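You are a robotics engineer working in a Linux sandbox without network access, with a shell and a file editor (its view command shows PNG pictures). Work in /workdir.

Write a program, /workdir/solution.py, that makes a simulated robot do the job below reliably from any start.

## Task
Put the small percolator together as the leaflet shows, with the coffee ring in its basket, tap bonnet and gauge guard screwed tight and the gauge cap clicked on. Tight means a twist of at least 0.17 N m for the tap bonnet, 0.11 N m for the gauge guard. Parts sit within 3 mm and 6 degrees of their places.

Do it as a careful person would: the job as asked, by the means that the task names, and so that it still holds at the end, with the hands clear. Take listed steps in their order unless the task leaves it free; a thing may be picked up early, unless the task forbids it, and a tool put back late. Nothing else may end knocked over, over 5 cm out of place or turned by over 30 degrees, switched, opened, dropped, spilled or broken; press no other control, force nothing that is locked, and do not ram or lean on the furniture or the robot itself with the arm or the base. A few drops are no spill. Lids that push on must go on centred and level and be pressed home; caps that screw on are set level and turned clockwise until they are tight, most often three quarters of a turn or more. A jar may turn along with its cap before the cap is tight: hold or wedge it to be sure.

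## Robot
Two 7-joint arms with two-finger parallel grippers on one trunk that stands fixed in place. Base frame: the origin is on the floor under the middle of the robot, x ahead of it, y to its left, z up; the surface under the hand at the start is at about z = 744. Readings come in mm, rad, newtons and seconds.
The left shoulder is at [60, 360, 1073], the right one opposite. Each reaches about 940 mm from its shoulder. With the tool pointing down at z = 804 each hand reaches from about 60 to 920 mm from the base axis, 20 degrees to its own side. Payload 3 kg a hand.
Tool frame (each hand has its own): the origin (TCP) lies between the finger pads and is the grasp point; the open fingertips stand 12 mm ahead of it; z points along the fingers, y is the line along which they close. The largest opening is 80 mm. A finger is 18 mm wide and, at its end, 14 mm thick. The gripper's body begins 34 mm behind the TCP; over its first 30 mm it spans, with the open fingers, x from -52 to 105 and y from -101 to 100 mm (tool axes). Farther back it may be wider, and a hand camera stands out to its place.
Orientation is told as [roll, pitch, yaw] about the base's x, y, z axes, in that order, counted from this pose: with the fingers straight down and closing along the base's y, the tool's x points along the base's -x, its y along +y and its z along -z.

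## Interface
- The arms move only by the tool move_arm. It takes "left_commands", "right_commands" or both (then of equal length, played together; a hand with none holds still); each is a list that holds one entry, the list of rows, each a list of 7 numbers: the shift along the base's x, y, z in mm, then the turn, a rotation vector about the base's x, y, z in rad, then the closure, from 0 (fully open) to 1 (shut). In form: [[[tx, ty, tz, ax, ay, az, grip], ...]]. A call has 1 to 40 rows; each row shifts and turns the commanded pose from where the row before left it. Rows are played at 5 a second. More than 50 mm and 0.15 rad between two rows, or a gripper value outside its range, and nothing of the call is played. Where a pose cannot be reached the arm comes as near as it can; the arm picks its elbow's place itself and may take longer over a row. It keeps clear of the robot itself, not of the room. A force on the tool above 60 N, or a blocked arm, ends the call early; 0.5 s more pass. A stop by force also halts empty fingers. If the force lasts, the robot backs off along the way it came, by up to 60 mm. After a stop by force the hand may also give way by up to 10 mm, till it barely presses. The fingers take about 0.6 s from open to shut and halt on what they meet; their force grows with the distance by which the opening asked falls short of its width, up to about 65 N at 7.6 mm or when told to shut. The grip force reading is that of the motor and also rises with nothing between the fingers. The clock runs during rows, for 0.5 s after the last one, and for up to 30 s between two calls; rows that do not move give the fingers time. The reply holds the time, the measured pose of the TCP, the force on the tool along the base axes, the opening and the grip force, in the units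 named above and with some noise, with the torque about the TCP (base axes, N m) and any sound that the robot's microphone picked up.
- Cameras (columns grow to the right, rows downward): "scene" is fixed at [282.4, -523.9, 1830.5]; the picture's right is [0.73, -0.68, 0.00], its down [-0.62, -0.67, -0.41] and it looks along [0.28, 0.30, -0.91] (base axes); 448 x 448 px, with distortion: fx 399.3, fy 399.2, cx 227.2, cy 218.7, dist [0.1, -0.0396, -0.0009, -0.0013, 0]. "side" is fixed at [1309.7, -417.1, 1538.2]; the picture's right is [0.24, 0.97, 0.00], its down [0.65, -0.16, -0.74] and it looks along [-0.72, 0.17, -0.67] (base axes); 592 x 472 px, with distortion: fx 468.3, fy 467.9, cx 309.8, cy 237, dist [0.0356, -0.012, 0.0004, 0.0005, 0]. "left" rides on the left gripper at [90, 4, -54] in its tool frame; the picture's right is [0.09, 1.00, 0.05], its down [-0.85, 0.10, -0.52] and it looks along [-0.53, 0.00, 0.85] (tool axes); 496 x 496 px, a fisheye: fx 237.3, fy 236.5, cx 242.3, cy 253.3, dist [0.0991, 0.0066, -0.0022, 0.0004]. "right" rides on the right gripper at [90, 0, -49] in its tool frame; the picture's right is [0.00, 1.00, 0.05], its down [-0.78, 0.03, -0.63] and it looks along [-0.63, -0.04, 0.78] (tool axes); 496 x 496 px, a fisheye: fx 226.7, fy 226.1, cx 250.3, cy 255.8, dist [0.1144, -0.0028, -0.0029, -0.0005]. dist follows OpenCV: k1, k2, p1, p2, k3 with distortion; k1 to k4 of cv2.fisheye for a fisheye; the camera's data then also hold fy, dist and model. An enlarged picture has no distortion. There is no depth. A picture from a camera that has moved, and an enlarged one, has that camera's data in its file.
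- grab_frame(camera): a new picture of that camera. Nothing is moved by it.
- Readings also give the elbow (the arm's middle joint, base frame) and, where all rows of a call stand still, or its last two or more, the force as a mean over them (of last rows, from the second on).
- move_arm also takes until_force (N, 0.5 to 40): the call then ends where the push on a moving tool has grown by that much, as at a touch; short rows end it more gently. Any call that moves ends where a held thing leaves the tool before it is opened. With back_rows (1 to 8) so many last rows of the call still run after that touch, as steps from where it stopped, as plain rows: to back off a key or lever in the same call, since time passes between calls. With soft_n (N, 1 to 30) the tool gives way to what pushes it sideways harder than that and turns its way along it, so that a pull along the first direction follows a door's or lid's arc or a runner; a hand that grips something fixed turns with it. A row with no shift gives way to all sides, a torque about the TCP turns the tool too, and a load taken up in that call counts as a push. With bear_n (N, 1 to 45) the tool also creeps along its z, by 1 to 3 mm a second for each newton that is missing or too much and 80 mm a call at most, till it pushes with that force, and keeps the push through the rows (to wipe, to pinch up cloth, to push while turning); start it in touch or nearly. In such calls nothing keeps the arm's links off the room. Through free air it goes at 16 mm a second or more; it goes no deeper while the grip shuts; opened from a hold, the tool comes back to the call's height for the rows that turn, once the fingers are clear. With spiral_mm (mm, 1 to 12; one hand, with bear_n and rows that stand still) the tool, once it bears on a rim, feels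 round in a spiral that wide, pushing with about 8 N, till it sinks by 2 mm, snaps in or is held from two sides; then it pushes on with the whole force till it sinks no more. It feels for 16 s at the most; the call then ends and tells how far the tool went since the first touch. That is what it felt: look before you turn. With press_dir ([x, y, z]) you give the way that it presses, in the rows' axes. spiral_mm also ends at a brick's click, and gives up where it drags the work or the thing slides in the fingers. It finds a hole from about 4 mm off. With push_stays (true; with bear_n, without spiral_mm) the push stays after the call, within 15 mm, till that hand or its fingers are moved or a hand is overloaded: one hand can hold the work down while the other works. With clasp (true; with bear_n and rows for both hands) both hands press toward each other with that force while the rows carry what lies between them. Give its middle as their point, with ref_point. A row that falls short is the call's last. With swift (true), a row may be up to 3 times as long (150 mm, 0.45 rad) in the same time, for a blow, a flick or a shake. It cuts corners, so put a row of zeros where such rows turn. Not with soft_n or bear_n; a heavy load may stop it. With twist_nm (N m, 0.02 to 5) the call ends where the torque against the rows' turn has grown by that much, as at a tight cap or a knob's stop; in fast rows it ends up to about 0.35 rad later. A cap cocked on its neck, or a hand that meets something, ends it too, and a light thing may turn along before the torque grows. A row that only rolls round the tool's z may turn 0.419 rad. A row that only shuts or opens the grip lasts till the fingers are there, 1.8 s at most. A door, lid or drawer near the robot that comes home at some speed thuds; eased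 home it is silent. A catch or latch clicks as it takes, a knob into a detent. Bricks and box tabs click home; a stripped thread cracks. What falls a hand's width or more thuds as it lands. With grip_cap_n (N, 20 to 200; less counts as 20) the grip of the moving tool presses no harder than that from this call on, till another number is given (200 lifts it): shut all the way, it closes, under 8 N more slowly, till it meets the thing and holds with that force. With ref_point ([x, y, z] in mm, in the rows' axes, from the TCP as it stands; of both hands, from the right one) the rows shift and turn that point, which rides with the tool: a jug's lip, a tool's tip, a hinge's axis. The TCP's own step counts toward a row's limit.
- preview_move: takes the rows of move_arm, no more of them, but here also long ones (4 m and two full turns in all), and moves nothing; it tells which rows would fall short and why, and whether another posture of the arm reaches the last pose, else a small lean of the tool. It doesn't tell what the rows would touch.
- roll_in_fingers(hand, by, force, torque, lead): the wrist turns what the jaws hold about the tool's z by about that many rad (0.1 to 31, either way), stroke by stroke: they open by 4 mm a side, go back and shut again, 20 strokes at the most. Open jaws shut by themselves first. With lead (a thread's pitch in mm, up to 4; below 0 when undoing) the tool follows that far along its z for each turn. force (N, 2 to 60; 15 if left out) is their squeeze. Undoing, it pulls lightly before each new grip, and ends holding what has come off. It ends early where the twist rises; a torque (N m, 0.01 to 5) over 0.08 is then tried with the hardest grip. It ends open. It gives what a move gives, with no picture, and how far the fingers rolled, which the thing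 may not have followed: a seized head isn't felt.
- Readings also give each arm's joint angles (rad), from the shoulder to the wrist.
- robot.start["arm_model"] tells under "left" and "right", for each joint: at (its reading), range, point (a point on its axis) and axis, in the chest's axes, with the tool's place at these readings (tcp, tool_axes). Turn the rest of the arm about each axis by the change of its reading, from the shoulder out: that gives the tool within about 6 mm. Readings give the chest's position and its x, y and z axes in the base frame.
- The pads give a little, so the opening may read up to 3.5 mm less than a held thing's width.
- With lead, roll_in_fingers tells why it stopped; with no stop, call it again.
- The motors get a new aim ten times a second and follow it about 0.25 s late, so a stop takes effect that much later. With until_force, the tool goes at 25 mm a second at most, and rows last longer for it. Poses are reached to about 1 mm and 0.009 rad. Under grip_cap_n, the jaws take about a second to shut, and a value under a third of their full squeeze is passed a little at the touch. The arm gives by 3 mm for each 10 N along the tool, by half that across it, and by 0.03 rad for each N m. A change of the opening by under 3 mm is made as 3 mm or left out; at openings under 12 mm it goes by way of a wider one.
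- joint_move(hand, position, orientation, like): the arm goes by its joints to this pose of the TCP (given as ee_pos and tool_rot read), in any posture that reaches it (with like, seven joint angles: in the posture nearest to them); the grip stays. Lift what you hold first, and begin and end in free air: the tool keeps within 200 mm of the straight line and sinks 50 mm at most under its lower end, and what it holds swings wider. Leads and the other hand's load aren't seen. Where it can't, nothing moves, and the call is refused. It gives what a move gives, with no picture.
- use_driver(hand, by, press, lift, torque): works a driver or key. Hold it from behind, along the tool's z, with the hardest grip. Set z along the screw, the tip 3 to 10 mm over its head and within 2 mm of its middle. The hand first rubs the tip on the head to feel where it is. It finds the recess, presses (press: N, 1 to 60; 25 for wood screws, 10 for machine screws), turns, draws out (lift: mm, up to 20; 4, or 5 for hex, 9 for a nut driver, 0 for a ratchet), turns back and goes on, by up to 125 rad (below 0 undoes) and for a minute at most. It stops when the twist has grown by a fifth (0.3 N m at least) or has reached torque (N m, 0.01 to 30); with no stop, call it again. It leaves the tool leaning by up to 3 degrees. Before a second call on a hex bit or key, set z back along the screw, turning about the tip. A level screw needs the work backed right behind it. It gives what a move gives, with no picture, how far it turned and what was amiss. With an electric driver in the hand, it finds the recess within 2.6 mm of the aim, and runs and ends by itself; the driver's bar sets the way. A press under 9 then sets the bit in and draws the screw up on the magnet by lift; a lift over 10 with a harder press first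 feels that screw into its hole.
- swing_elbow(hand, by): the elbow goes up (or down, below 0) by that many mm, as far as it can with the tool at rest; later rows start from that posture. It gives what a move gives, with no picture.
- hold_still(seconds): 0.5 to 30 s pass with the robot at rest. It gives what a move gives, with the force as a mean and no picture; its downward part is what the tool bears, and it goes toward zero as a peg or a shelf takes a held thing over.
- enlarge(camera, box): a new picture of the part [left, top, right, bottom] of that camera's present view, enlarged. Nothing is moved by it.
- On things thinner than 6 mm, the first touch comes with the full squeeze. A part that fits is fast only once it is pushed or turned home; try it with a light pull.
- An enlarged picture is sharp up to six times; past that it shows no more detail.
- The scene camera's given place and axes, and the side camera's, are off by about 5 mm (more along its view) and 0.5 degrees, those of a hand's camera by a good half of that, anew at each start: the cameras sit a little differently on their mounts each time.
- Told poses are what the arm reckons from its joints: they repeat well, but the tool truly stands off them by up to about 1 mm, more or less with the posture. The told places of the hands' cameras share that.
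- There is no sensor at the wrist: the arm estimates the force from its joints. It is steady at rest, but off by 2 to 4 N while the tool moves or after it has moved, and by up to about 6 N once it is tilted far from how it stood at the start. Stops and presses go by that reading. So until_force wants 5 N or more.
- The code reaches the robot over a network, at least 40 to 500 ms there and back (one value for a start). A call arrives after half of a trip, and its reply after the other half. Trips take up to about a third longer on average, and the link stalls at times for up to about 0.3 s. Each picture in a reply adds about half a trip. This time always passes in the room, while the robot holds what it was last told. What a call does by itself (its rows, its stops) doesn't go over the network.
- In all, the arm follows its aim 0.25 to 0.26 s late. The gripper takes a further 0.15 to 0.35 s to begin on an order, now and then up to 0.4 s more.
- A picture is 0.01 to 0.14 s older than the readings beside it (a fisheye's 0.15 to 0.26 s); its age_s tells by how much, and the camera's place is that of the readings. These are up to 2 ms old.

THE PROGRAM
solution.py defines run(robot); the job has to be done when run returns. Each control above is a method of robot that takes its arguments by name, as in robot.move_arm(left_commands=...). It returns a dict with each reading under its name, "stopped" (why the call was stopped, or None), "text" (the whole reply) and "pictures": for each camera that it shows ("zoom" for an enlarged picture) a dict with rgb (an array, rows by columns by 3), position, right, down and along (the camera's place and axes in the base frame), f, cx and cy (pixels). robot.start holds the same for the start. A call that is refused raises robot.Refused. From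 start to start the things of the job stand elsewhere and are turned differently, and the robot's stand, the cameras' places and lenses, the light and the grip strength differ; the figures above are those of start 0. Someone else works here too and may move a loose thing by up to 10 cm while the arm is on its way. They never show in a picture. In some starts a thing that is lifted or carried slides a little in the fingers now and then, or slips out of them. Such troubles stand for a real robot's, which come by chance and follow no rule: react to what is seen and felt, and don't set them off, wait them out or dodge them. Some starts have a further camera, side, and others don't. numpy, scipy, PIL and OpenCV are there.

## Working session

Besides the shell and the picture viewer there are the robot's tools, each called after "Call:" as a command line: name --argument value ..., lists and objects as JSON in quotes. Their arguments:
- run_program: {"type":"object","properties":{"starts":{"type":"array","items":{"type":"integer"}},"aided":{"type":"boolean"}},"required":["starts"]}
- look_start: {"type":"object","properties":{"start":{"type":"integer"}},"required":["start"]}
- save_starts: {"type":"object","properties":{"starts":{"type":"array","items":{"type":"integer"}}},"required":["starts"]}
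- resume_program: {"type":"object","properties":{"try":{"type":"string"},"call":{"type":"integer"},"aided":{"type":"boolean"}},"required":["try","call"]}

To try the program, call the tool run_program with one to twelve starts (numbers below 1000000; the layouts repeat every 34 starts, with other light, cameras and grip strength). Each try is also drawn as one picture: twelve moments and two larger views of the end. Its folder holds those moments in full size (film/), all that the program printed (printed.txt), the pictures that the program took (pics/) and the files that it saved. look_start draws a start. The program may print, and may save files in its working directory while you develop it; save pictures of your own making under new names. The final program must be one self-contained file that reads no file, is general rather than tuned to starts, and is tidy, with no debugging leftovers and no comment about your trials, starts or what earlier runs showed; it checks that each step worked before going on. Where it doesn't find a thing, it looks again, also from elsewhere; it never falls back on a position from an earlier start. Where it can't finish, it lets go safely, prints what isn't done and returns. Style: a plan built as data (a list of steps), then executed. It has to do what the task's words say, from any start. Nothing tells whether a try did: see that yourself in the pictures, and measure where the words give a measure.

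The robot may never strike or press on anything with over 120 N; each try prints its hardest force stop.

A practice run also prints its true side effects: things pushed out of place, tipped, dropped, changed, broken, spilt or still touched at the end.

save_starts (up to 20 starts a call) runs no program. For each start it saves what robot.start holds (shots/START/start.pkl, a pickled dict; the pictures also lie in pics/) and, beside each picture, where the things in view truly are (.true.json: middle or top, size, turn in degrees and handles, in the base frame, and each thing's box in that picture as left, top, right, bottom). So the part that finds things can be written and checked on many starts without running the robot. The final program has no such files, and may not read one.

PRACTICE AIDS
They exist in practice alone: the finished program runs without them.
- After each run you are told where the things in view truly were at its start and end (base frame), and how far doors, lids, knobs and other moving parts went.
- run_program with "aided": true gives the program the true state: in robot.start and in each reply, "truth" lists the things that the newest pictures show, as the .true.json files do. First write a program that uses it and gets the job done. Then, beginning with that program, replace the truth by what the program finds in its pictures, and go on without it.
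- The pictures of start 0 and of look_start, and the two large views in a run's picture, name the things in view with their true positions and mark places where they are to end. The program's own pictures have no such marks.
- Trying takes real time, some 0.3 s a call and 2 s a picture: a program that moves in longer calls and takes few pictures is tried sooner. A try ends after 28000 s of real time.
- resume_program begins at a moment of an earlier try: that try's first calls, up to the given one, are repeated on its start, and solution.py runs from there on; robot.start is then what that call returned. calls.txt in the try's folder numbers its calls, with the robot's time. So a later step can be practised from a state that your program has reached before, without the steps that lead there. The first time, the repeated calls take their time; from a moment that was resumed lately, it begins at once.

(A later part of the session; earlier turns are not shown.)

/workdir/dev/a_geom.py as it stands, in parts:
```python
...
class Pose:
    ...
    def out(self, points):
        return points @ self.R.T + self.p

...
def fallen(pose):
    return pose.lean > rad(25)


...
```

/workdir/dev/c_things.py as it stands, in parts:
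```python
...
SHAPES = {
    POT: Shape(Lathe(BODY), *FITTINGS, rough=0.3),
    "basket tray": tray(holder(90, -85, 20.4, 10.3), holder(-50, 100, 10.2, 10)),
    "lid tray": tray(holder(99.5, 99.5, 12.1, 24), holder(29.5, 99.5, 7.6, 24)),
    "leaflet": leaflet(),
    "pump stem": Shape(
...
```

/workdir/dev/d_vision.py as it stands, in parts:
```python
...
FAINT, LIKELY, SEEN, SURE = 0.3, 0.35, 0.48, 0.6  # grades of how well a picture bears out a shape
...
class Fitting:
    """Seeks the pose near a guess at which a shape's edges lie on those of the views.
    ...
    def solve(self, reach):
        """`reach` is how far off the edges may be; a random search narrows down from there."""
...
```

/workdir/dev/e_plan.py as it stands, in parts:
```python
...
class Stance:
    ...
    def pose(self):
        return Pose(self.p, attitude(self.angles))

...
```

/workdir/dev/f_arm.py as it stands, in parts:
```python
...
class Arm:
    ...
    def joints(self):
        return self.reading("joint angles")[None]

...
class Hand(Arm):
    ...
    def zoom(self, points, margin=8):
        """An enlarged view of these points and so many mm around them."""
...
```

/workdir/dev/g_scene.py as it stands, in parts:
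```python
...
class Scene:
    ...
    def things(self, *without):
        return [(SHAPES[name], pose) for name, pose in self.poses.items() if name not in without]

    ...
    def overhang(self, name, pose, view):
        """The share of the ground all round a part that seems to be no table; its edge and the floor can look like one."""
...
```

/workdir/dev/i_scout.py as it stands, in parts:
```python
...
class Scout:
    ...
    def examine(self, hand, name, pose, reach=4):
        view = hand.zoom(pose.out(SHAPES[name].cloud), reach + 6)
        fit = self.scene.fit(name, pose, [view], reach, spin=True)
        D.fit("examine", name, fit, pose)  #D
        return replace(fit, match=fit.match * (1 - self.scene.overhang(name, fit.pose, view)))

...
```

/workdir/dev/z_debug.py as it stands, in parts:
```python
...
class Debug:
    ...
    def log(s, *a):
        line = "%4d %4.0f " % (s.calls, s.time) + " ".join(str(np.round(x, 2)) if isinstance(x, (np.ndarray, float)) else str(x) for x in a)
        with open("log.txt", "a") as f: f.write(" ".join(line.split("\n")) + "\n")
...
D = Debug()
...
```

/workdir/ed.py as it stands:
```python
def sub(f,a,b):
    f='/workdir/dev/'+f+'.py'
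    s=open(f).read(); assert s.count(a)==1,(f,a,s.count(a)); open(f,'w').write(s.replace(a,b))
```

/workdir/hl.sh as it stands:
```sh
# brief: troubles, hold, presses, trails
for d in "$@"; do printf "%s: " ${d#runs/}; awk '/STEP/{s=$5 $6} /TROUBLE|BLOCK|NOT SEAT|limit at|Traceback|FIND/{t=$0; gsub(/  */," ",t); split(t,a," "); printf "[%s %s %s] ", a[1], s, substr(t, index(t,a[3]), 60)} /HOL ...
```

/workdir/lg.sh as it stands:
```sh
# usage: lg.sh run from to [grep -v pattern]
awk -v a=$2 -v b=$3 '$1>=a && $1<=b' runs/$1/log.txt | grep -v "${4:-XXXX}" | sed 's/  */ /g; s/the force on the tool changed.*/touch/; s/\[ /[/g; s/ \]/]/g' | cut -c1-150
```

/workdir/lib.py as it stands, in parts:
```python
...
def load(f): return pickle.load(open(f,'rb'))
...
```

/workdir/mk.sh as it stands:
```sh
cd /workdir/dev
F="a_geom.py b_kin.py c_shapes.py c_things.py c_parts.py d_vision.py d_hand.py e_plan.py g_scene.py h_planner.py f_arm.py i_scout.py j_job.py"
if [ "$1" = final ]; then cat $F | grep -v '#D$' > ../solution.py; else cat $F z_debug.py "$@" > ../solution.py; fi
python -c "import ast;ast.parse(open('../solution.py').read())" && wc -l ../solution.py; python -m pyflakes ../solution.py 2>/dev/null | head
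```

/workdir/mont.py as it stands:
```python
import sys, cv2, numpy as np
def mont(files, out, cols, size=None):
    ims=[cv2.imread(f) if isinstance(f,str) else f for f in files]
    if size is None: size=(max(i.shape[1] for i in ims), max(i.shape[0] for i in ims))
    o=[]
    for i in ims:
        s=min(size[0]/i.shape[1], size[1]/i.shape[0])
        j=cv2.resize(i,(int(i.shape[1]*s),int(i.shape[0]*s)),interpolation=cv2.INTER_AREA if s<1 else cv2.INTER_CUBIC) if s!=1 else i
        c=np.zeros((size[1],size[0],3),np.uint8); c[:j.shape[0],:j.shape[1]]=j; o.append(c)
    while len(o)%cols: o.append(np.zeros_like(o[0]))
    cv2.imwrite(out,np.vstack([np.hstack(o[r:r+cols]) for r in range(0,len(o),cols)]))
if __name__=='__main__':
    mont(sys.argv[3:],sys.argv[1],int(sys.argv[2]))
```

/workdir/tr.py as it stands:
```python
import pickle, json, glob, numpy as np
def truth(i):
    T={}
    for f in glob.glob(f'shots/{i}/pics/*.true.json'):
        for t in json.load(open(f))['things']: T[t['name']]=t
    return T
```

View /workdir/v/dbg.png

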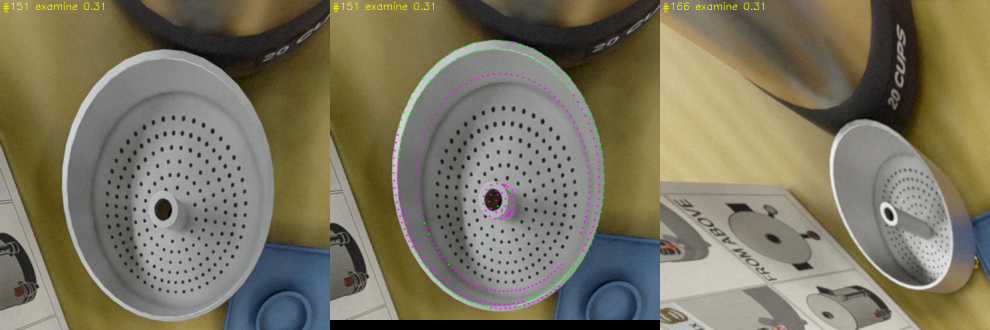

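```bash
cd /workdir && python3 - <<'E'
from ed import sub
sub('i_scout','''    def examine(self, hand, name, pose, reach=4):
        view = hand.zoom(pose.out(SHAPES[name].cloud), reach + 6)
        fit = self.scene.fit(name, pose, [view], reach, spin=True)
        D.fit("examine", name, fit, pose)  #D
        return replace(fit, match=fit.match * (1 - self.scene.overhang(name, fit.pose, view)))
''','''    def examine(self, hand, name, pose, reach=4):
        """Fits a part in an enlarged view; one that has fallen may stand askew on something low."""
        scene, view = self.scene, hand.zoom(pose.out(SHAPES[name].cloud), reach + 6)
        fit = scene.fit(name, pose, [view], reach, spin=True)
        if name in scene.last and 0.15 < fit.match < SEEN and not fallen(pose):
            askew = Fitting(SHAPES[name], fit.pose, [view], (4, 4, 4, 0.1, 0.1, 0.1), scene.things(name)).solve(6)
            fit = askew if askew.match > max(SEEN, fit.match + 0.15) else fit
        D.fit("examine", name, fit, pose)  #D
        return replace(fit, match=fit.match * (1 - scene.overhang(name, fit.pose, view)))
''')
E
grep -n "def fallen" -A3 dev/*.py | head; sh mk.sh
```

```text
dev/a_geom.py:139:def fallen(pose):
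dev/a_geom.py-140-    return pose.lean > rad(25)
dev/a_geom.py-141-
dev/a_geom.py-142-
2423 ../solution.py
```

Call:
run_program --starts '[140,141,142,143,144,145,146,147]' --aided true

```text
start 140: the program ran to its end; ended at 1354 s after 828 calls; force stops 0; side effects: none; picture: runs/059_start140/film.png
truly, at the start (base frame, mm): pump stem middle [672.0, 83.0, 828.0], turned 34.0 degrees; stem spring middle [641.0, 52.0, 761.0], turned 168.0 degrees; coffee basket middle [676.0, 194.0, 777.0], turned -53.0 degrees; coffee filter ring middle [588.0, -414.0, 762.0], turned -168.0 degrees; spreader plate middle [558.0, 83.0, 761.0], turned 76.0 degrees; percolator lid middle [739.0, -463.0, 776.0], turned -83.0 degrees; tap seat cup middle [640.0, 304.0, 768.0], turned 22.0 degrees; tap spring middle [776.0, 118.0, 756.0], turned -148.0 degrees; sight tube middle [697.0, -326.0, 816.0], turned -166.0 degrees; tap bonnet middle [563.0, 199.0, 769.0], turned 151.0 degrees; gauge guard middle [753.0, -326.0, 815.0], turned -152.0 degrees; gauge cap middle [622.0, -518.0, 765.0], turned -149.0 degrees; small percolator middle [731.0, -143.0, 861.0], turned -32.0 degrees; lid tray middle [691.0, -453.0, 761.0], turned -71.0 degrees; basket tray middle [614.0, 137.0, 755.0], turned -91.0 degrees; percolator leaflet middle [929.0, 243.0, 882.0], turned -81.0 degrees
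truly, at the end (base frame, mm): pump stem middle [742.0, -119.0, 886.0], turned 30.0 degrees; stem spring middle [742.0, -118.0, 890.0], turned 167.0 degrees; coffee basket middle [742.0, -119.0, 922.0], turned -128.0 degrees; coffee filter ring middle [743.0, -117.0, 910.0], turned 149.0 degrees; spreader plate middle [743.0, -119.0, 949.0], turned 80.0 degrees; percolator lid middle [744.0, -120.0, 990.0], turned -84.0 degrees; tap seat cup middle [670.0, -227.0, 842.0], turned 27.0 degrees; sight tube middle [775.0, -233.0, 902.0], turned 164.0 degrees; tap bonnet middle [670.0, -227.0, 866.0], turned -121.0 degrees; gauge guard middle [776.0, -233.0, 894.0], turned -123.0 degrees; gauge cap middle [776.0, -233.0, 960.0], turned -89.0 degrees

start 141: the program ran to its end; ended at 963 s after 610 calls; force stops 0; side effects: none; picture: runs/059_start141/film.png
truly, at the start (base frame, mm): pump stem middle [678.0, 51.0, 809.0], turned 94.0 degrees; stem spring middle [503.0, 267.0, 742.0], turned -36.0 degrees; coffee basket middle [689.0, 202.0, 759.0], turned -142.0 degrees; coffee filter ring middle [495.0, -335.0, 743.0], turned 62.0 degrees; spreader plate middle [576.0, 109.0, 742.0], turned 118.0 degrees; percolator lid middle [550.0, -474.0, 758.0], turned -40.0 degrees; tap seat cup middle [576.0, 319.0, 750.0], turned -140.0 degrees; tap spring middle [751.0, 127.0, 741.0], turned -129.0 degrees; sight tube middle [614.0, -358.0, 798.0], turned 1.0 degrees; tap bonnet middle [529.0, 240.0, 762.0], turned 129.0 degrees; gauge guard middle [677.0, -369.0, 797.0], turned 144.0 degrees; gauge cap middle [415.0, -443.0, 746.0], turned 103.0 degrees; small percolator middle [597.0, -101.0, 843.0], turned -135.0 degrees; basket tray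 middle [628.0, 153.0, 736.0], turned -91.0 degrees; lid tray middle [546.0, -421.0, 742.0], turned -113.0 degrees
truly, at the end (base frame, mm): pump stem middle [618.0, -135.0, 867.0], turned 84.0 degrees; stem spring middle [618.0, -135.0, 871.0], turned -46.0 degrees; coffee basket middle [618.0, -134.0, 904.0], turned -151.0 degrees; coffee filter ring middle [617.0, -136.0, 891.0], turned 5.0 degrees; spreader plate middle [618.0, -133.0, 930.0], turned 109.0 degrees; percolator lid middle [616.0, -134.0, 971.0], turned -51.0 degrees; tap seat cup middle [543.0, -28.0, 823.0], turned -164.0 degrees; tap spring middle [543.0, -29.0, 827.0], turned 177.0 degrees; sight tube middle [499.0, -123.0, 884.0], turned 0.0 degrees; tap bonnet middle [543.0, -28.0, 847.0], turned 118.0 degrees; gauge guard middle [499.0, -124.0, 875.0], turned 137.0 degrees; gauge cap middle [499.0, -124.0, 942.0], turned 102.0 degrees

start 142: the program ran to its end; ended at 1310 s after 634 calls; force stops 0; side effects: none; picture: runs/059_start142/film.png
truly, at the start (base frame, mm): pump stem middle [506.0, 114.0, 827.0], turned -102.0 degrees; stem spring middle [589.0, 99.0, 756.0], turned -9.0 degrees; coffee basket middle [489.0, 268.0, 777.0], turned -167.0 degrees; coffee filter ring middle [344.0, -341.0, 761.0], turned -111.0 degrees; spreader plate middle [367.0, 185.0, 760.0], turned 118.0 degrees; percolator lid middle [473.0, -430.0, 776.0], turned -118.0 degrees; tap seat cup middle [607.0, 232.0, 767.0], turned 166.0 degrees; tap spring middle [544.0, 346.0, 755.0], turned -164.0 degrees; sight tube middle [445.0, -294.0, 816.0], turned 22.0 degrees; tap bonnet middle [370.0, 324.0, 769.0], turned 2.0 degrees; gauge guard middle [547.0, -291.0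, 815.0], turned 180.0 degrees; gauge cap middle [302.0, -492.0, 764.0], turned -35.0 degrees; small percolator middle [536.0, -104.0, 861.0], turned -114.0 degrees; basket tray middle [432.0, 212.0, 754.0], turned -100.0 degrees; percolator leaflet middle [792.0, 211.0, 881.0], turned -95.0 degrees
truly, at the end (base frame, mm): pump stem middle [561.0, -115.0, 885.0], turned -103.0 degrees; stem spring middle [561.0, -114.0, 889.0], turned -23.0 degrees; coffee basket middle [561.0, -114.0, 922.0], turned -169.0 degrees; coffee filter ring middle [560.0, -114.0, 909.0], turned -107.0 degrees; spreader plate middle [561.0, -114.0, 948.0], turned 117.0 degrees; percolator lid middle [559.0, -114.0, 989.0], turned -120.0 degrees; tap seat cup middle [443.0, -58.0, 841.0], turned 164.0 degrees; tap spring middle [443.0, -58.0, 845.0], turned -106.0 degrees; sight tube middle [452.0, -163.0, 902.0], turned 22.0 degrees; tap bonnet middle [444.0, -58.0, 865.0], turned -153.0 degrees; gauge guard middle [452.0, -163.0, 893.0], turned 149.0 degrees; gauge cap middle [452.0, -163.0, 960.0], turned -35.0 degrees; lid tray middle [423.0, -403.0, 760.0], turned -96.0 degrees

start 143: the program ran to its end; ended at 1169 s after 719 calls; force stops 0; side effects: none; picture: runs/059_start143/film.png
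truly, at the start (base frame, mm): pump stem middle [748.0, -145.0, 823.0], turned -103.0 degrees; stem spring middle [834.0, -59.0, 752.0], turned -7.0 degrees; coffee basket middle [764.0, -1.0, 772.0], turned -95.0 degrees; coffee filter ring middle [591.0, -499.0, 757.0], turned -47.0 degrees; spreader plate middle [615.0, -89.0, 756.0], turned 150.0 degrees; percolator lid middle [611.0, -676.0, 771.0], turned -126.0 degrees; tap seat cup middle [804.0, 108.0, 763.0], turned -15.0 degrees; tap spring middle [557.0, 80.0, 751.0], turned 144.0 degrees; sight tube middle [671.0, -530.0, 811.0], turned -161.0 degrees; tap bonnet middle [666.0, 31.0, 764.0], turned -13.0 degrees; gauge guard middle [744.0, -579.0, 810.0], turned -23.0 degrees; gauge cap middle [478.0, -603.0, 760.0], turned 69.0 degrees; small percolator middle [720.0, -358.0, 856.0], turned -61.0 degrees; basket tray middle [683.0, -40.0, 750.0], turned -105.0 degrees; lid tray middle [606.0, -609.0, 756.0], turned -123.0 degrees
truly, at the end (base frame, mm): pump stem middle [736.0, -352.0, 881.0], turned -111.0 degrees; stem spring middle [736.0, -351.0, 884.0], turned -10.0 degrees; coffee basket middle [737.0, -352.0, 917.0], turned -99.0 degrees; coffee filter ring middle [735.0, -352.0, 904.0], turned -151.0 degrees; spreader plate middle [736.0, -353.0, 943.0], turned 148.0 degrees; percolator lid middle [737.0, -352.0, 984.0], turned -130.0 degrees; tap seat cup middle [619.0, -407.0, 838.0], turned -29.0 degrees; tap spring middle [619.0, -407.0, 842.0], turned 140.0 degrees; sight tube middle [706.0, -467.0, 897.0], turned -161.0 degrees; tap bonnet middle [619.0, -407.0, 861.0], turned -168.0 degrees; gauge guard middle [705.0, -467.0, 888.0], turned 39.0 degrees; gauge cap middle [705.0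, -467.0, 955.0], turned 55.0 degrees; lid tray middle [606.0, -609.0, 756.0], turned -123.0 degrees

start 144: the program ran to its end; ended at 886 s after 526 calls; force stops 0; side effects: none; picture: runs/059_start144/film.png
truly, at the start (base frame, mm): pump stem middle [657.0, 132.0, 820.0], turned -48.0 degrees; stem spring middle [605.0, 123.0, 753.0], turned -83.0 degrees; coffee basket middle [595.0, 250.0, 770.0], turned -128.0 degrees; coffee filter ring middle [537.0, -385.0, 754.0], turned -9.0 degrees; spreader plate middle [494.0, 130.0, 753.0], turned 49.0 degrees; percolator lid middle [679.0, -453.0, 769.0], turned 106.0 degrees; tap seat cup middle [473.0, 274.0, 764.0], turned -101.0 degrees; tap spring middle [469.0, 237.0, 752.0], turned -62.0 degrees; sight tube middle [638.0, -337.0, 809.0], turned -89.0 degrees; tap bonnet middle [416.0, 258.0, 773.0], turned -4.0 degrees; gauge guard middle [705.0, -306.0, 808.0], turned -142.0 degrees; gauge cap middle [527.0, -523.0, 757.0], turned 26.0 degrees; small percolator middle [606.0, -97.0, 854.0], turned -46.0 degrees; basket tray middle [548.0, 190.0, 747.0], turned -75.0 degrees
truly, at the end (base frame, mm): pump stem middle [623.0, -80.0, 878.0], turned -46.0 degrees; stem spring middle [624.0, -80.0, 882.0], turned -81.0 degrees; coffee basket middle [624.0, -80.0, 914.0], turned -126.0 degrees; coffee filter ring middle [622.0, -81.0, 902.0], turned 3.0 degrees; spreader plate middle [623.0, -81.0, 941.0], turned 51.0 degrees; percolator lid middle [622.0, -80.0, 982.0], turned 111.0 degrees; tap seat cup middle [535.0, -175.0, 834.0], turned -113.0 degrees; tap spring middle [535.0, -176.0, 838.0], turned -97.0 degrees; sight tube middle [638.0, -337.0, 809.0], turned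 -89.0 degrees; tap bonnet middle [535.0, -175.0, 858.0], turned -17.0 degrees; gauge guard middle [705.0, -306.0, 808.0], turned -142.0 degrees; gauge cap middle [527.0, -523.0, 757.0], turned 26.0 degrees; lid tray middle [621.0, -420.0, 753.0], turned -81.0 degrees; small percolator middle [605.0, -100.0, 854.0], turned -43.0 degrees
Stopped: the right arm was held up on its way (None). Not done: fit gauge guard, screw gauge guard, fit sight tube, fit gauge cap

start 145: the program ran to its end; ended at 1031 s after 616 calls; force stops 0; side effects: none; picture: runs/059_start145/film.png
truly, at the start (base frame, mm): pump stem middle [731.0, -142.0, 813.0], turned -84.0 degrees; stem spring middle [673.0, -162.0, 746.0], turned -134.0 degrees; coffee basket middle [698.0, -6.0, 762.0], turned 90.0 degrees; coffee filter ring middle [507.0, -521.0, 747.0], turned -29.0 degrees; spreader plate middle [590.0, -106.0, 746.0], turned 1.0 degrees; percolator lid middle [563.0, -682.0, 761.0], turned 36.0 degrees; tap seat cup middle [714.0, -93.0, 757.0], turned 5.0 degrees; tap spring middle [745.0, -106.0, 745.0], turned 47.0 degrees; sight tube middle [605.0, -552.0, 801.0], turned -123.0 degrees; tap bonnet middle [568.0, 66.0, 754.0], turned 86.0 degrees; gauge guard middle [657.0, -565.0, 800.0], turned 162.0 degrees; gauge cap middle [410.0, -647.0, 750.0], turned 82.0 degrees; basket tray middle [652.0, -47.0, 740.0], turned -97.0 degrees; small percolator middle [692.0, -357.0, 846.0], turned -73.0 degrees
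truly, at the end (base frame, mm): pump stem middle [709.0, -356.0, 871.0], turned -91.0 degrees; stem spring middle [709.0, -355.0, 875.0], turned -129.0 degrees; coffee basket middle [709.0, -355.0, 907.0], turned 77.0 degrees; coffee filter ring middle [710.0, -362.0, 895.0], turned -12.0 degrees; spreader plate middle [710.0, -356.0, 934.0], turned -4.0 degrees; percolator lid middle [709.0, -354.0, 974.0], turned 30.0 degrees; tap seat cup middle [582.0, -381.0, 827.0], turned 10.0 degrees; tap spring middle [582.0, -381.0, 831.0], turned -4.0 degrees; sight tube middle [652.0, -460.0, 887.0], turned -123.0 degrees; tap bonnet middle [582.0, -380.0, 851.0], turned -171.0 degrees; gauge guard middle [652.0, -459.0, 878.0], turned 177.0 degrees; gauge cap middle [652.0, -459.0, 945.0], turned 81.0 degrees; lid tray middle [547.0, -608.0, 746.0], turned -121.0 degrees
Not quite done: the coffee ring lies 8 mm off its place, out of the fingers' reach.

start 146: the program ran to its end; ended at 1224 s after 680 calls; force stops 0; side effects: none; picture: runs/059_start146/film.png
truly, at the start (base frame, mm): pump stem middle [744.0, 17.0, 827.0], turned -106.0 degrees; stem spring middle [584.0, 214.0, 760.0], turned -16.0 degrees; coffee basket middle [768.0, 152.0, 776.0], turned -159.0 degrees; coffee filter ring middle [570.0, -365.0, 761.0], turned -153.0 degrees; spreader plate middle [613.0, 82.0, 760.0], turned -17.0 degrees; percolator lid middle [623.0, -530.0, 775.0], turned 41.0 degrees; tap seat cup middle [493.0, 192.0, 767.0], turned 26.0 degrees; tap spring middle [696.0, 40.0, 759.0], turned 113.0 degrees; sight tube middle [650.0, -366.0, 815.0], turned 47.0 degrees; tap bonnet middle [662.0, 182.0, 768.0], turned -30.0 degrees;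 gauge guard middle [736.0, -409.0, 814.0], turned -32.0 degrees; gauge cap middle [502.0, -475.0, 764.0], turned 142.0 degrees; small percolator middle [703.0, -178.0, 860.0], turned -99.0 degrees; lid tray middle [606.0, -465.0, 760.0], turned -112.0 degrees; basket tray middle [686.0, 126.0, 754.0], turned -108.0 degrees
truly, at the end (base frame, mm): pump stem middle [727.0, -182.0, 885.0], turned -107.0 degrees; stem spring middle [727.0, -182.0, 889.0], turned -16.0 degrees; coffee basket middle [727.0, -182.0, 921.0], turned -176.0 degrees; coffee filter ring middle [727.0, -182.0, 909.0], turned 133.0 degrees; spreader plate middle [727.0, -182.0, 948.0], turned -18.0 degrees; percolator lid middle [727.0, -182.0, 989.0], turned 39.0 degrees; tap seat cup middle [600.0, -160.0, 841.0], turned 69.0 degrees; tap spring middle [600.0, -159.0, 845.0], turned 112.0 degrees; sight tube middle [635.0, -258.0, 901.0], turned 47.0 degrees; tap bonnet middle [600.0, -159.0, 865.0], turned 163.0 degrees; gauge guard middle [636.0, -258.0, 893.0], turned -32.0 degrees; gauge cap middle [636.0, -258.0, 959.0], turned 143.0 degrees

start 147: the program ran to its end; ended at 1001 s after 610 calls; force stops 0; side effects: none; picture: runs/059_start147/film.png
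truly, at the start (base frame, mm): pump stem middle [785.0, -86.0, 821.0], turned -3.0 degrees; stem spring middle [732.0, -104.0, 754.0], turned 165.0 degrees; coffee basket middle [759.0, 70.0, 771.0], turned 19.0 degrees; coffee filter ring middle [544.0, -497.0, 755.0], turned -165.0 degrees; spreader plate middle [634.0, -24.0, 754.0], turned 173.0 degrees; percolator lid middle [636.0, -641.0, 770.0], turned 3.0 degrees; tap seat cup middle [728.0, -22.0, 765.0], turned 26.0 degrees; tap spring middle [662.0, 82.0, 753.0], turned 41.0 degrees; sight tube middle [641.0, -518.0, 810.0], turned -92.0 degrees; tap bonnet middle [608.0, 77.0, 774.0], turned -102.0 degrees; gauge guard middle [715.0, -498.0, 809.0], turned -2.0 degrees; gauge cap middle [507.0, -620.0, 758.0], turned -45.0 degrees; small percolator middle [647.0, -252.0, 855.0], turned -124.0 degrees; lid tray middle [605.0, -588.0, 754.0], turned -96.0 degrees
truly, at the end (base frame, mm): pump stem middle [664.0, -265.0, 879.0], turned -2.0 degrees; stem spring middle [663.0, -265.0, 883.0], turned 165.0 degrees; coffee basket middle [664.0, -265.0, 916.0], turned 20.0 degrees; coffee filter ring middle [664.0, -266.0, 903.0], turned 123.0 degrees; spreader plate middle [665.0, -265.0, 942.0], turned 175.0 degrees; percolator lid middle [662.0, -265.0, 983.0], turned -2.0 degrees; tap seat cup middle [554.0, -197.0, 835.0], turned 29.0 degrees; tap spring middle [553.0, -197.0, 839.0], turned 117.0 degrees; sight tube middle [550.0, -302.0, 896.0], turned -92.0 degrees; tap bonnet middle [553.0, -196.0, 859.0], turned -116.0 degrees; gauge guard middle [551.0, -301.0, 887.0], turned 0.0 degrees; gauge cap middle [551.0, -301.0, 953.0], turned -44.0 degrees; lid tray middle [605.0, -588.0, 754.0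], turned -96.0 degrees
```

```bash
cd /workdir; sh hl.sh runs/059* | cut -c1-260; grep -n "STEP" runs/059_start144/log.txt | tail -3
```

```text
059_start140: [59  FIND sight tube [ 688.77 -450.78 749.73] 300] l18:-0 l32:-0 l45:-0 HOLD left 54.56 s18:-1 s27:-1 lean 0.8 [375 tapspring BLOCKED 109.59] [384 tapspring BLOCKED 109.94] [393 tapspring BLOCKED 110.7] [402 tapspring BLOCKED 110.88] [411 tapspri
059_start141: [49  FIND stem spring [626.32 152.98 730.94] 300] l18:2 l32:2 l45:2 HOLD right 101.87 s18:-1 s27:-1 lean 0.9 HOLD right 120.52 g18:2 g32:1 
059_start142: [113 coffeering TROUBLE the left arm was held up on its way (None)] [116 coffeering TROUBLE the left arm was held up on its way (None)] l18:1 l32:1 l45:1 HOLD right 103.79 s18:-1 s27:-1 lean 1.2 HOLD right 120.86 g18:-0 
059_start143: [42  FIND spreader plate [683.43 -42.98 744.93] 300] [70 pumpstem TROUBLE the right arm was held up on its way (stopped in row] [72 pumpstem FIND pump stem [ 748.5 -145.8 924.1] 180.0] l18:0 l32:0 l45:0 twist lean 1.4 g18:-2 
059_start144: l18:1 l32:1 l45:1 HOLD left 104.56 s18:7 s27:-1 s27:-1 lean 0.7 HOLD left 120.31 [438 gaugeguard TROUBLE the right arm was held up on its way (None)] [447 gaugeguard TROUBLE the right arm was held up on its way (None)] [456 gaugeguard TROUBLE the
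059_start145: l18:0 l32:-0 l45:-0 twist lean 1.3 g18:-0 g32:-2 
059_start146: [52  FIND seat cup [684.52 124.41 749.34] 300] l18:-0 l32:-0 l45:-0 HOLD right 72.39 s18:13 s27:-1 s27:-1 lean 0.4 [329 bonnet TROUBLE the bonnet cannot reach its place as it lies in the ] HOLD right 62.37 [642 gaugecap TROUBLE neither hand can b
059_start147: l18:2 l32:2 l45:2 HOLD right 103.59 s18:1 s27:1 lean 1.6 HOLD right 102.27 g18:1 g32:2 g45:0 
285: 297  499 STEP fit bonnet
311: 320  538 STEP screw bonnet 0.17
395: 430  766 STEP fit gauge guard
```

```bash
cd /workdir && n=$(grep "STEP fit gauge guard" runs/059_start144/log.txt | awk '{print $1}'); sh lg.sh 059_start144 $((n-60)) 526 "refine\|suspect\|tray\|examine\|TRUE\|centre\|stroke" | head -60; tail -40 runs/059_start144/calls.txt | awk '{printf "%s:%s ",$1,$4}'
```

```text
 402 709 pot percolator m 0.53 s 0.68 d [-0.6 -0.3 -0.3] lean 0.0 err [-0.9 -0.3 0.4] #195
 403 712 travel right [533.72 -175.78 924.57] [35. 0. 28.]
 408 716 pot percolator m 0.53 s 0.66 d [-0.6 -0.1 0.] lean 0.0 err [-0.7 -0.1 0.4] #197
 411 722 pot percolator m 0.52 s 0.60 d [-0.2 -0.1 -0.4] lean 0.0 err [-0.2 -0. 0.] #199
 411 722 HOLD left [-135. 0. 0.] 120.31
 415 736 > move_arm stopped in row 14 (left hand): touch
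 416 739 holds [0.44 -1.62 -11.73] [-8.2 5.6 35.3]
 429 766 pot percolator m 0.48 s 0.70 d [-0.4 -0.2 0.3] lean 0.0 err [-0.4 -0.6 0.3] #203
 430 766 pot percolator m 0.70 s 0.42 d [-0.1 0.3 0.4] lean 0.0 err [-0.5 -0.4 0.7] #204
 430 766 inspect bonnet m 0.64 s 1.00 d [0.3 0. -0.5] lean 0.3 err [0.2 -0.2 0.2] #205
 430 766 off [-0.2 0.15 -0.17] 0.29
 430 766 STEP fit gauge guard
 435 774 plan right direct [30. 0. 0.] [90. 0. -0.] 3.83
 436 777 travel right [704.51 -307.15 902.36] [30. 0. 0.]
 438 779 TROUBLE the right arm was held up on its way (None)
 445 787 plan right direct [30. 0. 0.] [90. 0. -0.] 3.83
 445 787 travel right [704.51 -307.15 902.36] [30. 0. 0.]
 447 790 TROUBLE the right arm was held up on its way (None)
 454 798 plan right direct [30. 0. 0.] [90. 0. -0.] 3.82
 454 798 travel right [704.51 -307.15 902.36] [30. 0. 0.]
 456 801 TROUBLE the right arm was held up on its way (None)
 463 809 plan right direct [30. 0. 0.] [90. 0. -0.] 3.83
 463 809 travel right [704.51 -307.15 902.36] [30. 0. 0.]
 465 812 TROUBLE the right arm was held up on its way (None)
 472 820 plan right direct [30. 0. 0.] [90. 0. -0.] 3.81
 472 820 travel right [704.51 -307.15 902.36] [30. 0. 0.]
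 474 823 TROUBLE the right arm was held up on its way (None)
 481 831 plan right direct [30. 0. 0.] [90. 0. -0.] 3.82
 481 831 travel right [704.51 -307.15 902.36] [30. 0. 0.]
 483 834 TROUBLE the right arm was held up on its way (None)
 490 842 plan right direct [30. 0. 0.] [90. 0. -0.] 3.8
 490 842 travel right [704.51 -307.15 902.36] [30. 0. 0.]
 492 845 TROUBLE the right arm was held up on its way (None)
 499 853 plan right direct [30. 0. 0.] [90. 0. -0.] 3.8
 499 853 travel right [704.51 -307.15 902.36] [30. 0. 0.]
 501 856 TROUBLE the right arm was held up on its way (None)
 508 864 plan right direct [30. 0. 0.] [90. 0. -0.] 3.8
 508 864 travel right [704.51 -307.15 902.36] [30. 0. 0.]
 510 867 TROUBLE the right arm was held up on its way (None)
 517 875 plan right direct [30. 0. 0.] [90. 0. -0.] 3.8
 517 875 travel right [704.51 -307.15 902.36] [30. 0. 0.]
 519 878 TROUBLE the right arm was held up on its way (None)
 526 886 END
487:move_arm 488:swing_elbow 489:move_arm 490:move_arm 491:swing_elbow 492:move_arm 493:move_arm 494:swing_elbow 495:move_arm 496:move_arm 497:swing_elbow 498:move_arm 499:move_arm 500:swing_elbow 501:move_arm 502:move_arm 503:swing_elbow 504:move_arm 505:move_arm 506:swing_elbow 507:move_arm 508:move_arm 509:swing_elbow 510:move_arm 511:move_arm 512:swing_elbow 513:move_arm 514:move_arm 515:swing_elbow 516:move_arm 517:move_arm 518:swing_elbow 519:move_arm 520:move_arm 521:swing_elbow 522:move_arm 523:move_arm 524:move_arm 525:swing_elbow 526:move_arm 
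```

```bash
cd /workdir && python3 - <<'E'
from lib import *
S=load('runs/059_start144/states.pkl')
for k in [('screw','bonnet'),('fit','gauge guard')]:
    for h in S[k][5]:
        print(k,{a:b for a,b in h[4].items() if 'joint' in a or 'ee_pos' in a or 'rot' in a or 'elbow' in a})
E
sed -n '411,447p' runs/059_start144/calls.txt | awk '{printf "%s:%s(%s) ",$1,$4,$2}'; grep -c REPOSED runs/059_start144/log.txt; ls runs/059_start144 runs/059_start144/film; sh lg.sh 059_start142 100 125 "refine\|suspect\|tray\|examine\|TRUE\|centre\|stroke"
```

```text
('screw', 'bonnet') {'left_ee_pos': [324.8, 662.2, 1075.9], 'left_tool_rot': [0.003, -0.003, 0.852], 'left_joint angles': [-0.351, -0.504, -0.459, 2.513, -0.248, 1.1, 0.206], 'left_elbow': [-34.9, 364.0, 1385.0], "left joints allow a turn about the tool's z of": [4.538, -2.094]}
('screw', 'bonnet') {'right_ee_pos': [531.8, -170.1, 920.7], 'right_tool_rot': [0.003, -0.511, 0.784], 'right_joint angles': [0.426, 0.073, 0.058, 2.52, 1.204, 0.155, -1.468], 'right_elbow': [154.1, -311.8, 1382.0], "right joints allow a turn about the tool's z of": [3.491, -2.094]}
('fit', 'gauge guard') {'left_ee_pos': [322.1, 661.5, 1075.0], 'left_tool_rot': [-0.002, -0.007, 0.859], 'left_joint angles': [-0.59, -0.475, -0.248, 2.529, -0.126, 1.072, 0.108], 'left_elbow': [-12.1, 335.9, 1390.9], "left joints allow a turn about the tool's z of": [4.538, -2.967]}
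('fit', 'gauge guard') {'right_ee_pos': [533.8, -175.3, 924.6], 'right_tool_rot': [-0.003, -0.487, 0.348], 'right_joint angles': [2.646, -0.414, -2.004, 2.276, 1.88, -0.478, -1.869], 'right_elbow': [234.9, -370.2, 1348.1], "right joints allow a turn about the tool's z of": [4.189, -1.745]}
411:grab_frame(722.8) 412:move_arm(724.3) 413:swing_elbow(725.7) 414:move_arm(732.4) 415:move_arm(736.0) 416:move_arm(738.6) 417:move_arm(742.4) 418:move_arm(744.5) 419:enlarge(745.1) 420:move_arm(746.8) 421:move_arm(750.4) 422:move_arm(751.6) 423:enlarge(752.1) 424:move_arm(755.4) 425:swing_elbow(756.5) 426:move_arm(763.2) 427:move_arm(765.9) 428:enlarge(766.5) 429:grab_frame(767.1) 430:enlarge(767.6) 431:swing_elbow(769.3) 432:move_arm(770.9) 433:swing_elbow(772.0) 434:move_arm(773.0) 435:move_arm(774.0) 436:move_arm(776.8) 437:swing_elbow(778.0) 438:move_arm(779.2) 439:move_arm(780.3) 440:swing_elbow(781.4) 441:move_arm(782.6) 442:move_arm(783.5) 443:swing_elbow(784.7) 444:move_arm(785.9) 445:move_arm(786.9) 446:swing_elbow(788.7) 447:move_arm(789.9) 0
runs/059_start144:
calls.txt
debug.pkl
film
film.png
log.txt
pics
printed.txt
solution.py
states.pkl

runs/059_start144/film:
00_0s.png
01_42s.png
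02_69s.png
03_105s.png
04_158s.png
05_202s.png
06_284s.png
07_352s.png
08_495s.png
09_685s.png
10_763s.png
11_886s.png
 100 164 held basket m 0.65 s 0.89 d [0. -0. -0.1] lean 0.1 err [0.6 -0.4 0.8] #70
 102 164 pot percolator m 0.58 s 0.65 d [0.2 -0.1 -2.3] lean 0.0 err [-0.6 -0.9 -1.3] #71
 102 164 travel left [561.24 -116.19 1014.42] [-30. -0. 0.]
 104 168 held basket m 0.66 s 0.89 d [-0.1 -0.1 -0.3] lean 0.3 err [-0.6 -0.2 0.1] #72
 104 168 pot percolator m 0.58 s 0.65 d [-0.2 -0. 0.1] lean 0.0 err [-0.7 -0.9 -1.2] #73
 104 168 onto pump stem m 0.69 s 0.84 d [0.8 -0.4 0.2] lean 0.2 err [0.1 -0.5 -1.5] #74
 105 178 > move_arm stopped in row 35 (left hand): touch
 105 178 lowered to 151.14 floor 147.0 off [0.66 -0.89] F [0.3 -0.5 1.5]
 106 178 held basket m 0.66 s 0.87 d [0.1 0.1 0.3] lean 0.1 err [-0.2 -0.3 0.3] #75
 109 182 trails 0.63 basket m 0.22 s 0.89 d [0.2 0.5 5.9] lean 1.2 err [0.5 0.1 38.2] #76
 111 182 pot percolator m 0.56 s 0.70 d [-0.1 -0.4 0.9] lean 0.0 err [-0.8 -1.4 -0.2] #77
 111 182 inspect basket m 0.60 s 0.88 d [0.5 0.2 0.4] lean 0.1 err [0.1 -0.2 0.2] #78
 111 182 off [-0.36 -0.41 0.43] 0.14
 111 182 STEP fit coffee ring
 111 182 plan left direct [-175. 0. -22.] [-15. 0. -22.] 14.34
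 112 186 travel left [342.6 -372.21 933.28] [-175. 0. -22.]
 113 192 TROUBLE the left arm was held up on its way (None)
 114 193 plan left direct [-195. 0. -22.] [-15. 0. -22.] 14.18
 114 193 travel left [331.73 -370.18 933.28] [-195. 0. -22.]
 116 198 TROUBLE the left arm was held up on its way (None)
 117 200 plan right direct [-0. 0. -15.] [0. 0. -15.] 17.9
 122 220 travel right [345.64 -308.66 933.28] [-0. 0. -15.]
 125 225 travel right [345.64 -308.66 828.28] [-0. 0. -15.]
```

View /workdir/runs/059_start144/film.png

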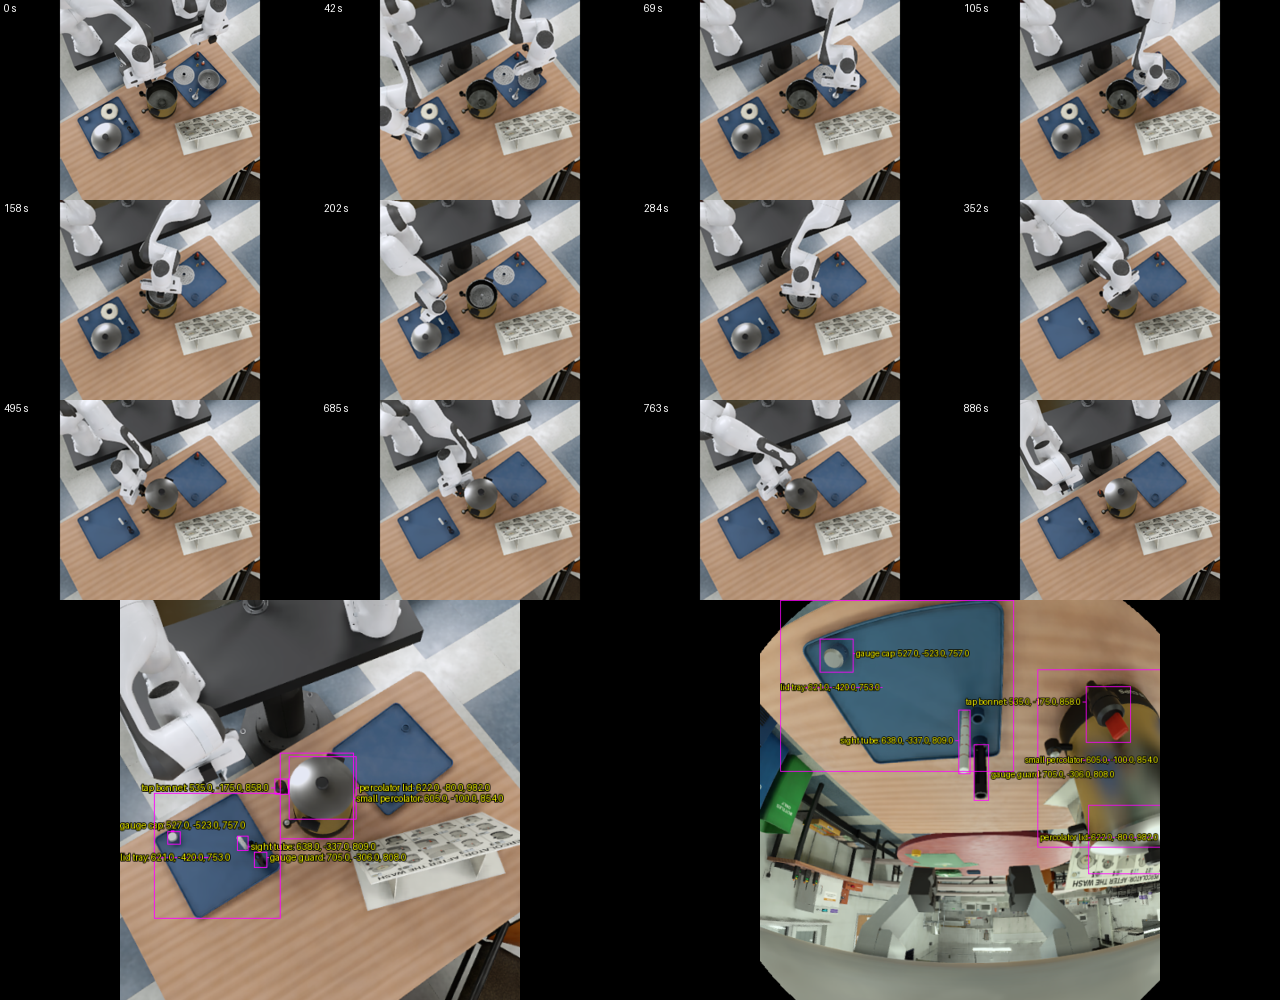

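```bash
cd /workdir && cat rs.sh rs.py | cut -c1-220; cat > dev/x8.py <<'E'

_acted = Debug.acted
def acted(s, arm, control, k):
    _acted(s, arm, control, k)
    s.log("   J", arm.side, control, arm.pose.p, arm.joints[0], [l[:200] for l in arm.reply["text"].split("\n") if not l.startswith(("left", "right", "time", "chest"))])
    if s.calls > 16: raise SystemError
Debug.acted = acted
E
sh rs.sh 059_start144 fit "gauge guard" 1 x8.py
```

```text
# usage: rs.sh run action part count extra.py
python3 rs.py "$1" "$2" "$3" $4; [ -n "$5" ] && cat dev/$5 >> solution.py; true
# usage: rs.py run action part [count] -> builds a solution that resumes at that step
import sys,pickle,base64,os
S=pickle.load(open(f'runs/{sys.argv[1]}/states.pkl','rb')); key=[k for k in S if k[0]==sys.argv[2] and sys.argv[3] in k[-1]][0]
n=int(sys.argv[4]) if len(sys.argv)>4 else 20
open('dev/xr.py','w').write(f'''
import base64
STATE = pickle.loads(base64.b64decode({base64.b64encode(pickle.dumps(S[key]))!r}))
PLAN = PLAN[[step[:2] for step in PLAN].index({key!r}) - {os.environ.get('BACK',0)}:][:{n}]
def _init(self, robot):
    D.calls, st, table, poses, seated, hands = STATE
    for pic in st["pictures"].values(): pic["rgb"] = np.zeros((496, 496, 3), np.uint8)
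    robot.start = {{**st, **hands[0][4], **hands[1][4]}}
    Scout.__init__(self, robot); self.turned = dict.fromkeys(PARTS, 0.0)
    self.scene.table, self.scene.poses, self.scene.seated = table, {{k: Pose(*v) for k, v in poses.items()}}, seated
    for h, (b, m, a, c, r) in zip(self.hands, hands): h.bracket, h.mount, h.aim, h.closure = Pose(*b), Pose(*m), Pose(*a), c
Job.__init__ = _init
''')
os.system('sh mk.sh xr.py'); print('call',S[key][0])
2435 ../solution.py
call 430
```

Call:
resume_program --try "059_start144" --call 430 --aided true

```text
start 144: the program ran to its end; ended at 769 s after 1 calls; force stops 0; side effects: none; picture: runs/060_start144/film.png
truly, at the start (base frame, mm): pump stem middle [657.0, 132.0, 820.0], turned -48.0 degrees; stem spring middle [605.0, 123.0, 753.0], turned -83.0 degrees; coffee basket middle [595.0, 250.0, 770.0], turned -128.0 degrees; coffee filter ring middle [537.0, -385.0, 754.0], turned -9.0 degrees; spreader plate middle [494.0, 130.0, 753.0], turned 49.0 degrees; percolator lid middle [679.0, -453.0, 769.0], turned 106.0 degrees; tap seat cup middle [473.0, 274.0, 764.0], turned -101.0 degrees; tap spring middle [469.0, 237.0, 752.0], turned -62.0 degrees; sight tube middle [638.0, -337.0, 809.0], turned -89.0 degrees; tap bonnet middle [416.0, 258.0, 773.0], turned -4.0 degrees; gauge guard middle [705.0, -306.0, 808.0], turned -142.0 degrees; gauge cap middle [527.0, -523.0, 757.0], turned 26.0 degrees; small percolator middle [606.0, -97.0, 854.0], turned -46.0 degrees; basket tray middle [548.0, 190.0, 747.0], turned -75.0 degrees
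truly, at the end (base frame, mm): pump stem middle [623.0, -80.0, 878.0], turned -46.0 degrees; stem spring middle [624.0, -80.0, 882.0], turned -81.0 degrees; coffee basket middle [624.0, -80.0, 914.0], turned -126.0 degrees; coffee filter ring middle [622.0, -81.0, 902.0], turned 3.0 degrees; spreader plate middle [623.0, -81.0, 941.0], turned 51.0 degrees; percolator lid middle [622.0, -80.0, 982.0], turned 111.0 degrees; tap seat cup middle [535.0, -175.0, 834.0], turned -113.0 degrees; tap spring middle [535.0, -176.0, 838.0], turned -97.0 degrees; sight tube middle [638.0, -337.0, 809.0], turned -89.0 degrees; tap bonnet middle [535.0, -175.0, 858.0], turned -17.0 degrees; gauge guard middle [705.0, -306.0, 808.0], turned -142.0 degrees; gauge cap middle [527.0, -523.0, 757.0], turned 26.0 degrees; small percolator middle [605.0, -100.0, 854.0], turned -43.0 degrees; lid tray middle [621.0, -420.0, 753.0], turned -81.0 degrees; basket tray middle [548.0, 190.0, 747.0], turned -75.0 degrees
olution.py", line 2421, in run
    try: _run(robot)
         ~~~~^^^^^^^
  File "solution.py", line 2342, in run
    getattr(job, action)(*details)
    ~~~~~~~~~~~~~~~~~~~~^^^^^^^^^^
  File "solution.py", line 2156, in fit
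    move = self.approach(part)
  File "solution.py", line 1817, in approach
    self.unwind()
    ~~~~~~~~~~~^^
  File "solution.py", line 1637, in unwind
    self.park(hand)
    ~~~~~~~~~^^^^^^
  File "solution.py", line 1629, in park
    hand.follow(way)
    ~~~~~~~~~~~^^^^^
  File "solution.py", line 1465, in follow
    self.act("swing_elbow", hand=self.side, by=150)
    ~~~~~~~~^^^^^^^^^^^^^^^^^^^^^^^^^^^^^^^^^^^^^^^
  File "solution.py", line 1434, in act
    D.acted(self, control, arguments)  #D
    ~~~~~~~^^^^^^^^^^^^^^^^^^^^^^^^^^
  File "solution.py", line 2441, in acted
    if s.calls > 16: raise SystemError
                     ^^^^^^^^^^^^^^^^^
SystemError
```

```bash
cd /workdir && sed -i 's/s.calls > 16/s.calls > 441/' dev/x8.py && sh rs.sh 059_start144 fit "gauge guard" 1 x8.py
```

```text
2435 ../solution.py
call 430
```

Call:
resume_program --try "059_start144" --call 430

```text
start 144: the program ran to its end; ended at 784 s after 12 calls; force stops 0; side effects: none; picture: runs/061_start144/film.png
truly, at the start (base frame, mm): pump stem middle [657.0, 132.0, 820.0], turned -48.0 degrees; stem spring middle [605.0, 123.0, 753.0], turned -83.0 degrees; coffee basket middle [595.0, 250.0, 770.0], turned -128.0 degrees; coffee filter ring middle [537.0, -385.0, 754.0], turned -9.0 degrees; spreader plate middle [494.0, 130.0, 753.0], turned 49.0 degrees; percolator lid middle [679.0, -453.0, 769.0], turned 106.0 degrees; tap seat cup middle [473.0, 274.0, 764.0], turned -101.0 degrees; tap spring middle [469.0, 237.0, 752.0], turned -62.0 degrees; sight tube middle [638.0, -337.0, 809.0], turned -89.0 degrees; tap bonnet middle [416.0, 258.0, 773.0], turned -4.0 degrees; gauge guard middle [705.0, -306.0, 808.0], turned -142.0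 degrees; gauge cap middle [527.0, -523.0, 757.0], turned 26.0 degrees; small percolator middle [606.0, -97.0, 854.0], turned -46.0 degrees; basket tray middle [548.0, 190.0, 747.0], turned -75.0 degrees
truly, at the end (base frame, mm): percolator lid middle [622.0, -80.0, 982.0], turned 111.0 degrees; sight tube middle [638.0, -337.0, 809.0], turned -89.0 degrees; tap bonnet middle [535.0, -175.0, 858.0], turned -17.0 degrees; gauge guard middle [705.0, -306.0, 808.0], turned -142.0 degrees; gauge cap middle [527.0, -523.0, 757.0], turned 26.0 degrees; small percolator middle [605.0, -100.0, 854.0], turned -43.0 degrees; lid tray middle [621.0, -420.0, 753.0], turned -81.0 degrees
~~~~~~~~~~~~~~~~~^^^^^^^^^^
  File "solution.py", line 2178, in fit
    self.back_off()
    ~~~~~~~~~~~~~^^
  File "solution.py", line 2145, in back_off
    self.unwind()
    ~~~~~~~~~~~^^
  File "solution.py", line 1640, in unwind
    hand.follow([hand.stance.shifted((berth.p[2] - hand.aim.p[2]) * UP)])
    ~~~~~~~~~~~^^^^^^^^^^^^^^^^^^^^^^^^^^^^^^^^^^^^^^^^^^^^^^^^^^^^^^^^^^
  File "solution.py", line 1470, in follow
    stop = self.play(poses[:count])
  File "solution.py", line 1442, in play
    self.act("move_arm", **{f"{self.side}_commands": [rows]}, **options)
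    ~~~~~~~~^^^^^^^^^^^^^^^^^^^^^^^^^^^^^^^^^^^^^^^^^^^^^^^^^^^^^^^^^^^^
  File "solution.py", line 1434, in act
    D.acted(self, control, arguments)  #D
    ~~~~~~~^^^^^^^^^^^^^^^^^^^^^^^^^^
  File "solution.py", line 2441, in acted
    if s.calls > 441: raise SystemError
                      ^^^^^^^^^^^^^^^^^
SystemError
```

```bash
cd /workdir && cut -c1-520 runs/061_start144/log.txt | sed 's/  */ /g' | head -16
```

```text
 430 0 STEP fit gauge guard
 431 769 J right swing_elbow [ 533.7 -175. 924.6] [ 2.76 -0.35 -2.14 2.25 2.02 -0.42 -1.98] []
 432 771 J right move_arm [ 510.3 -228.8 1018.2] [ 2.35 -0.1 -1.96 2.12 2.84 -0.57 -2.76] []
 433 772 J right swing_elbow [ 510.6 -229. 1017.9] [ 2.35 -0.1 -1.96 2.12 2.84 -0.57 -2.76] []
 434 773 J right move_arm [ 508. -234.7 1018.9] [ 2.31 -0.08 -1.94 2.13 2.88 -0.57 -2.79] []
 435 774 J right move_arm [ 507.9 -234.6 1020.1] [ 2.3 -0.08 -1.92 2.13 2.88 -0.57 -2.79] []
 435 774 plan right direct [30. 0. 0.] [90. 0. -0.] 3.83
 436 777 J right move_arm [ 508. -234.7 1020.1] [ 2.3 -0.08 -1.92 2.13 2.88 -0.57 -2.79] []
 436 777 travel right [ 704.51 -307.15 902.36] [30. 0. 0.]
 437 778 J right swing_elbow [ 508. -234.7 1020.1] [ 2.3 -0.08 -1.92 2.13 2.88 -0.57 -2.79] []
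 438 779 J right move_arm [ 511.9 -236.2 1019. ] [ 2.3 -0.1 -1.93 2.12 2.85 -0.57 -2.78] []
 438 779 TROUBLE the right arm was held up on its way (None)
 439 780 J right move_arm [ 511.7 -236.4 1020.1] [ 2.3 -0.1 -1.93 2.12 2.85 -0.57 -2.79] []
 440 782 J right swing_elbow [ 511.6 -236.4 1020. ] [ 2.3 -0.1 -1.93 2.12 2.85 -0.57 -2.79] []
 441 783 J right move_arm [ 509.9 -240.1 1020.9] [ 2.26 -0.08 -1.9 2.13 2.88 -0.57 -2.81] []
 442 784 J right move_arm [ 510.2 -239.9 1022. ] [ 2.24 -0.08 -1.88 2.13 2.88 -0.57 -2.81] []
```

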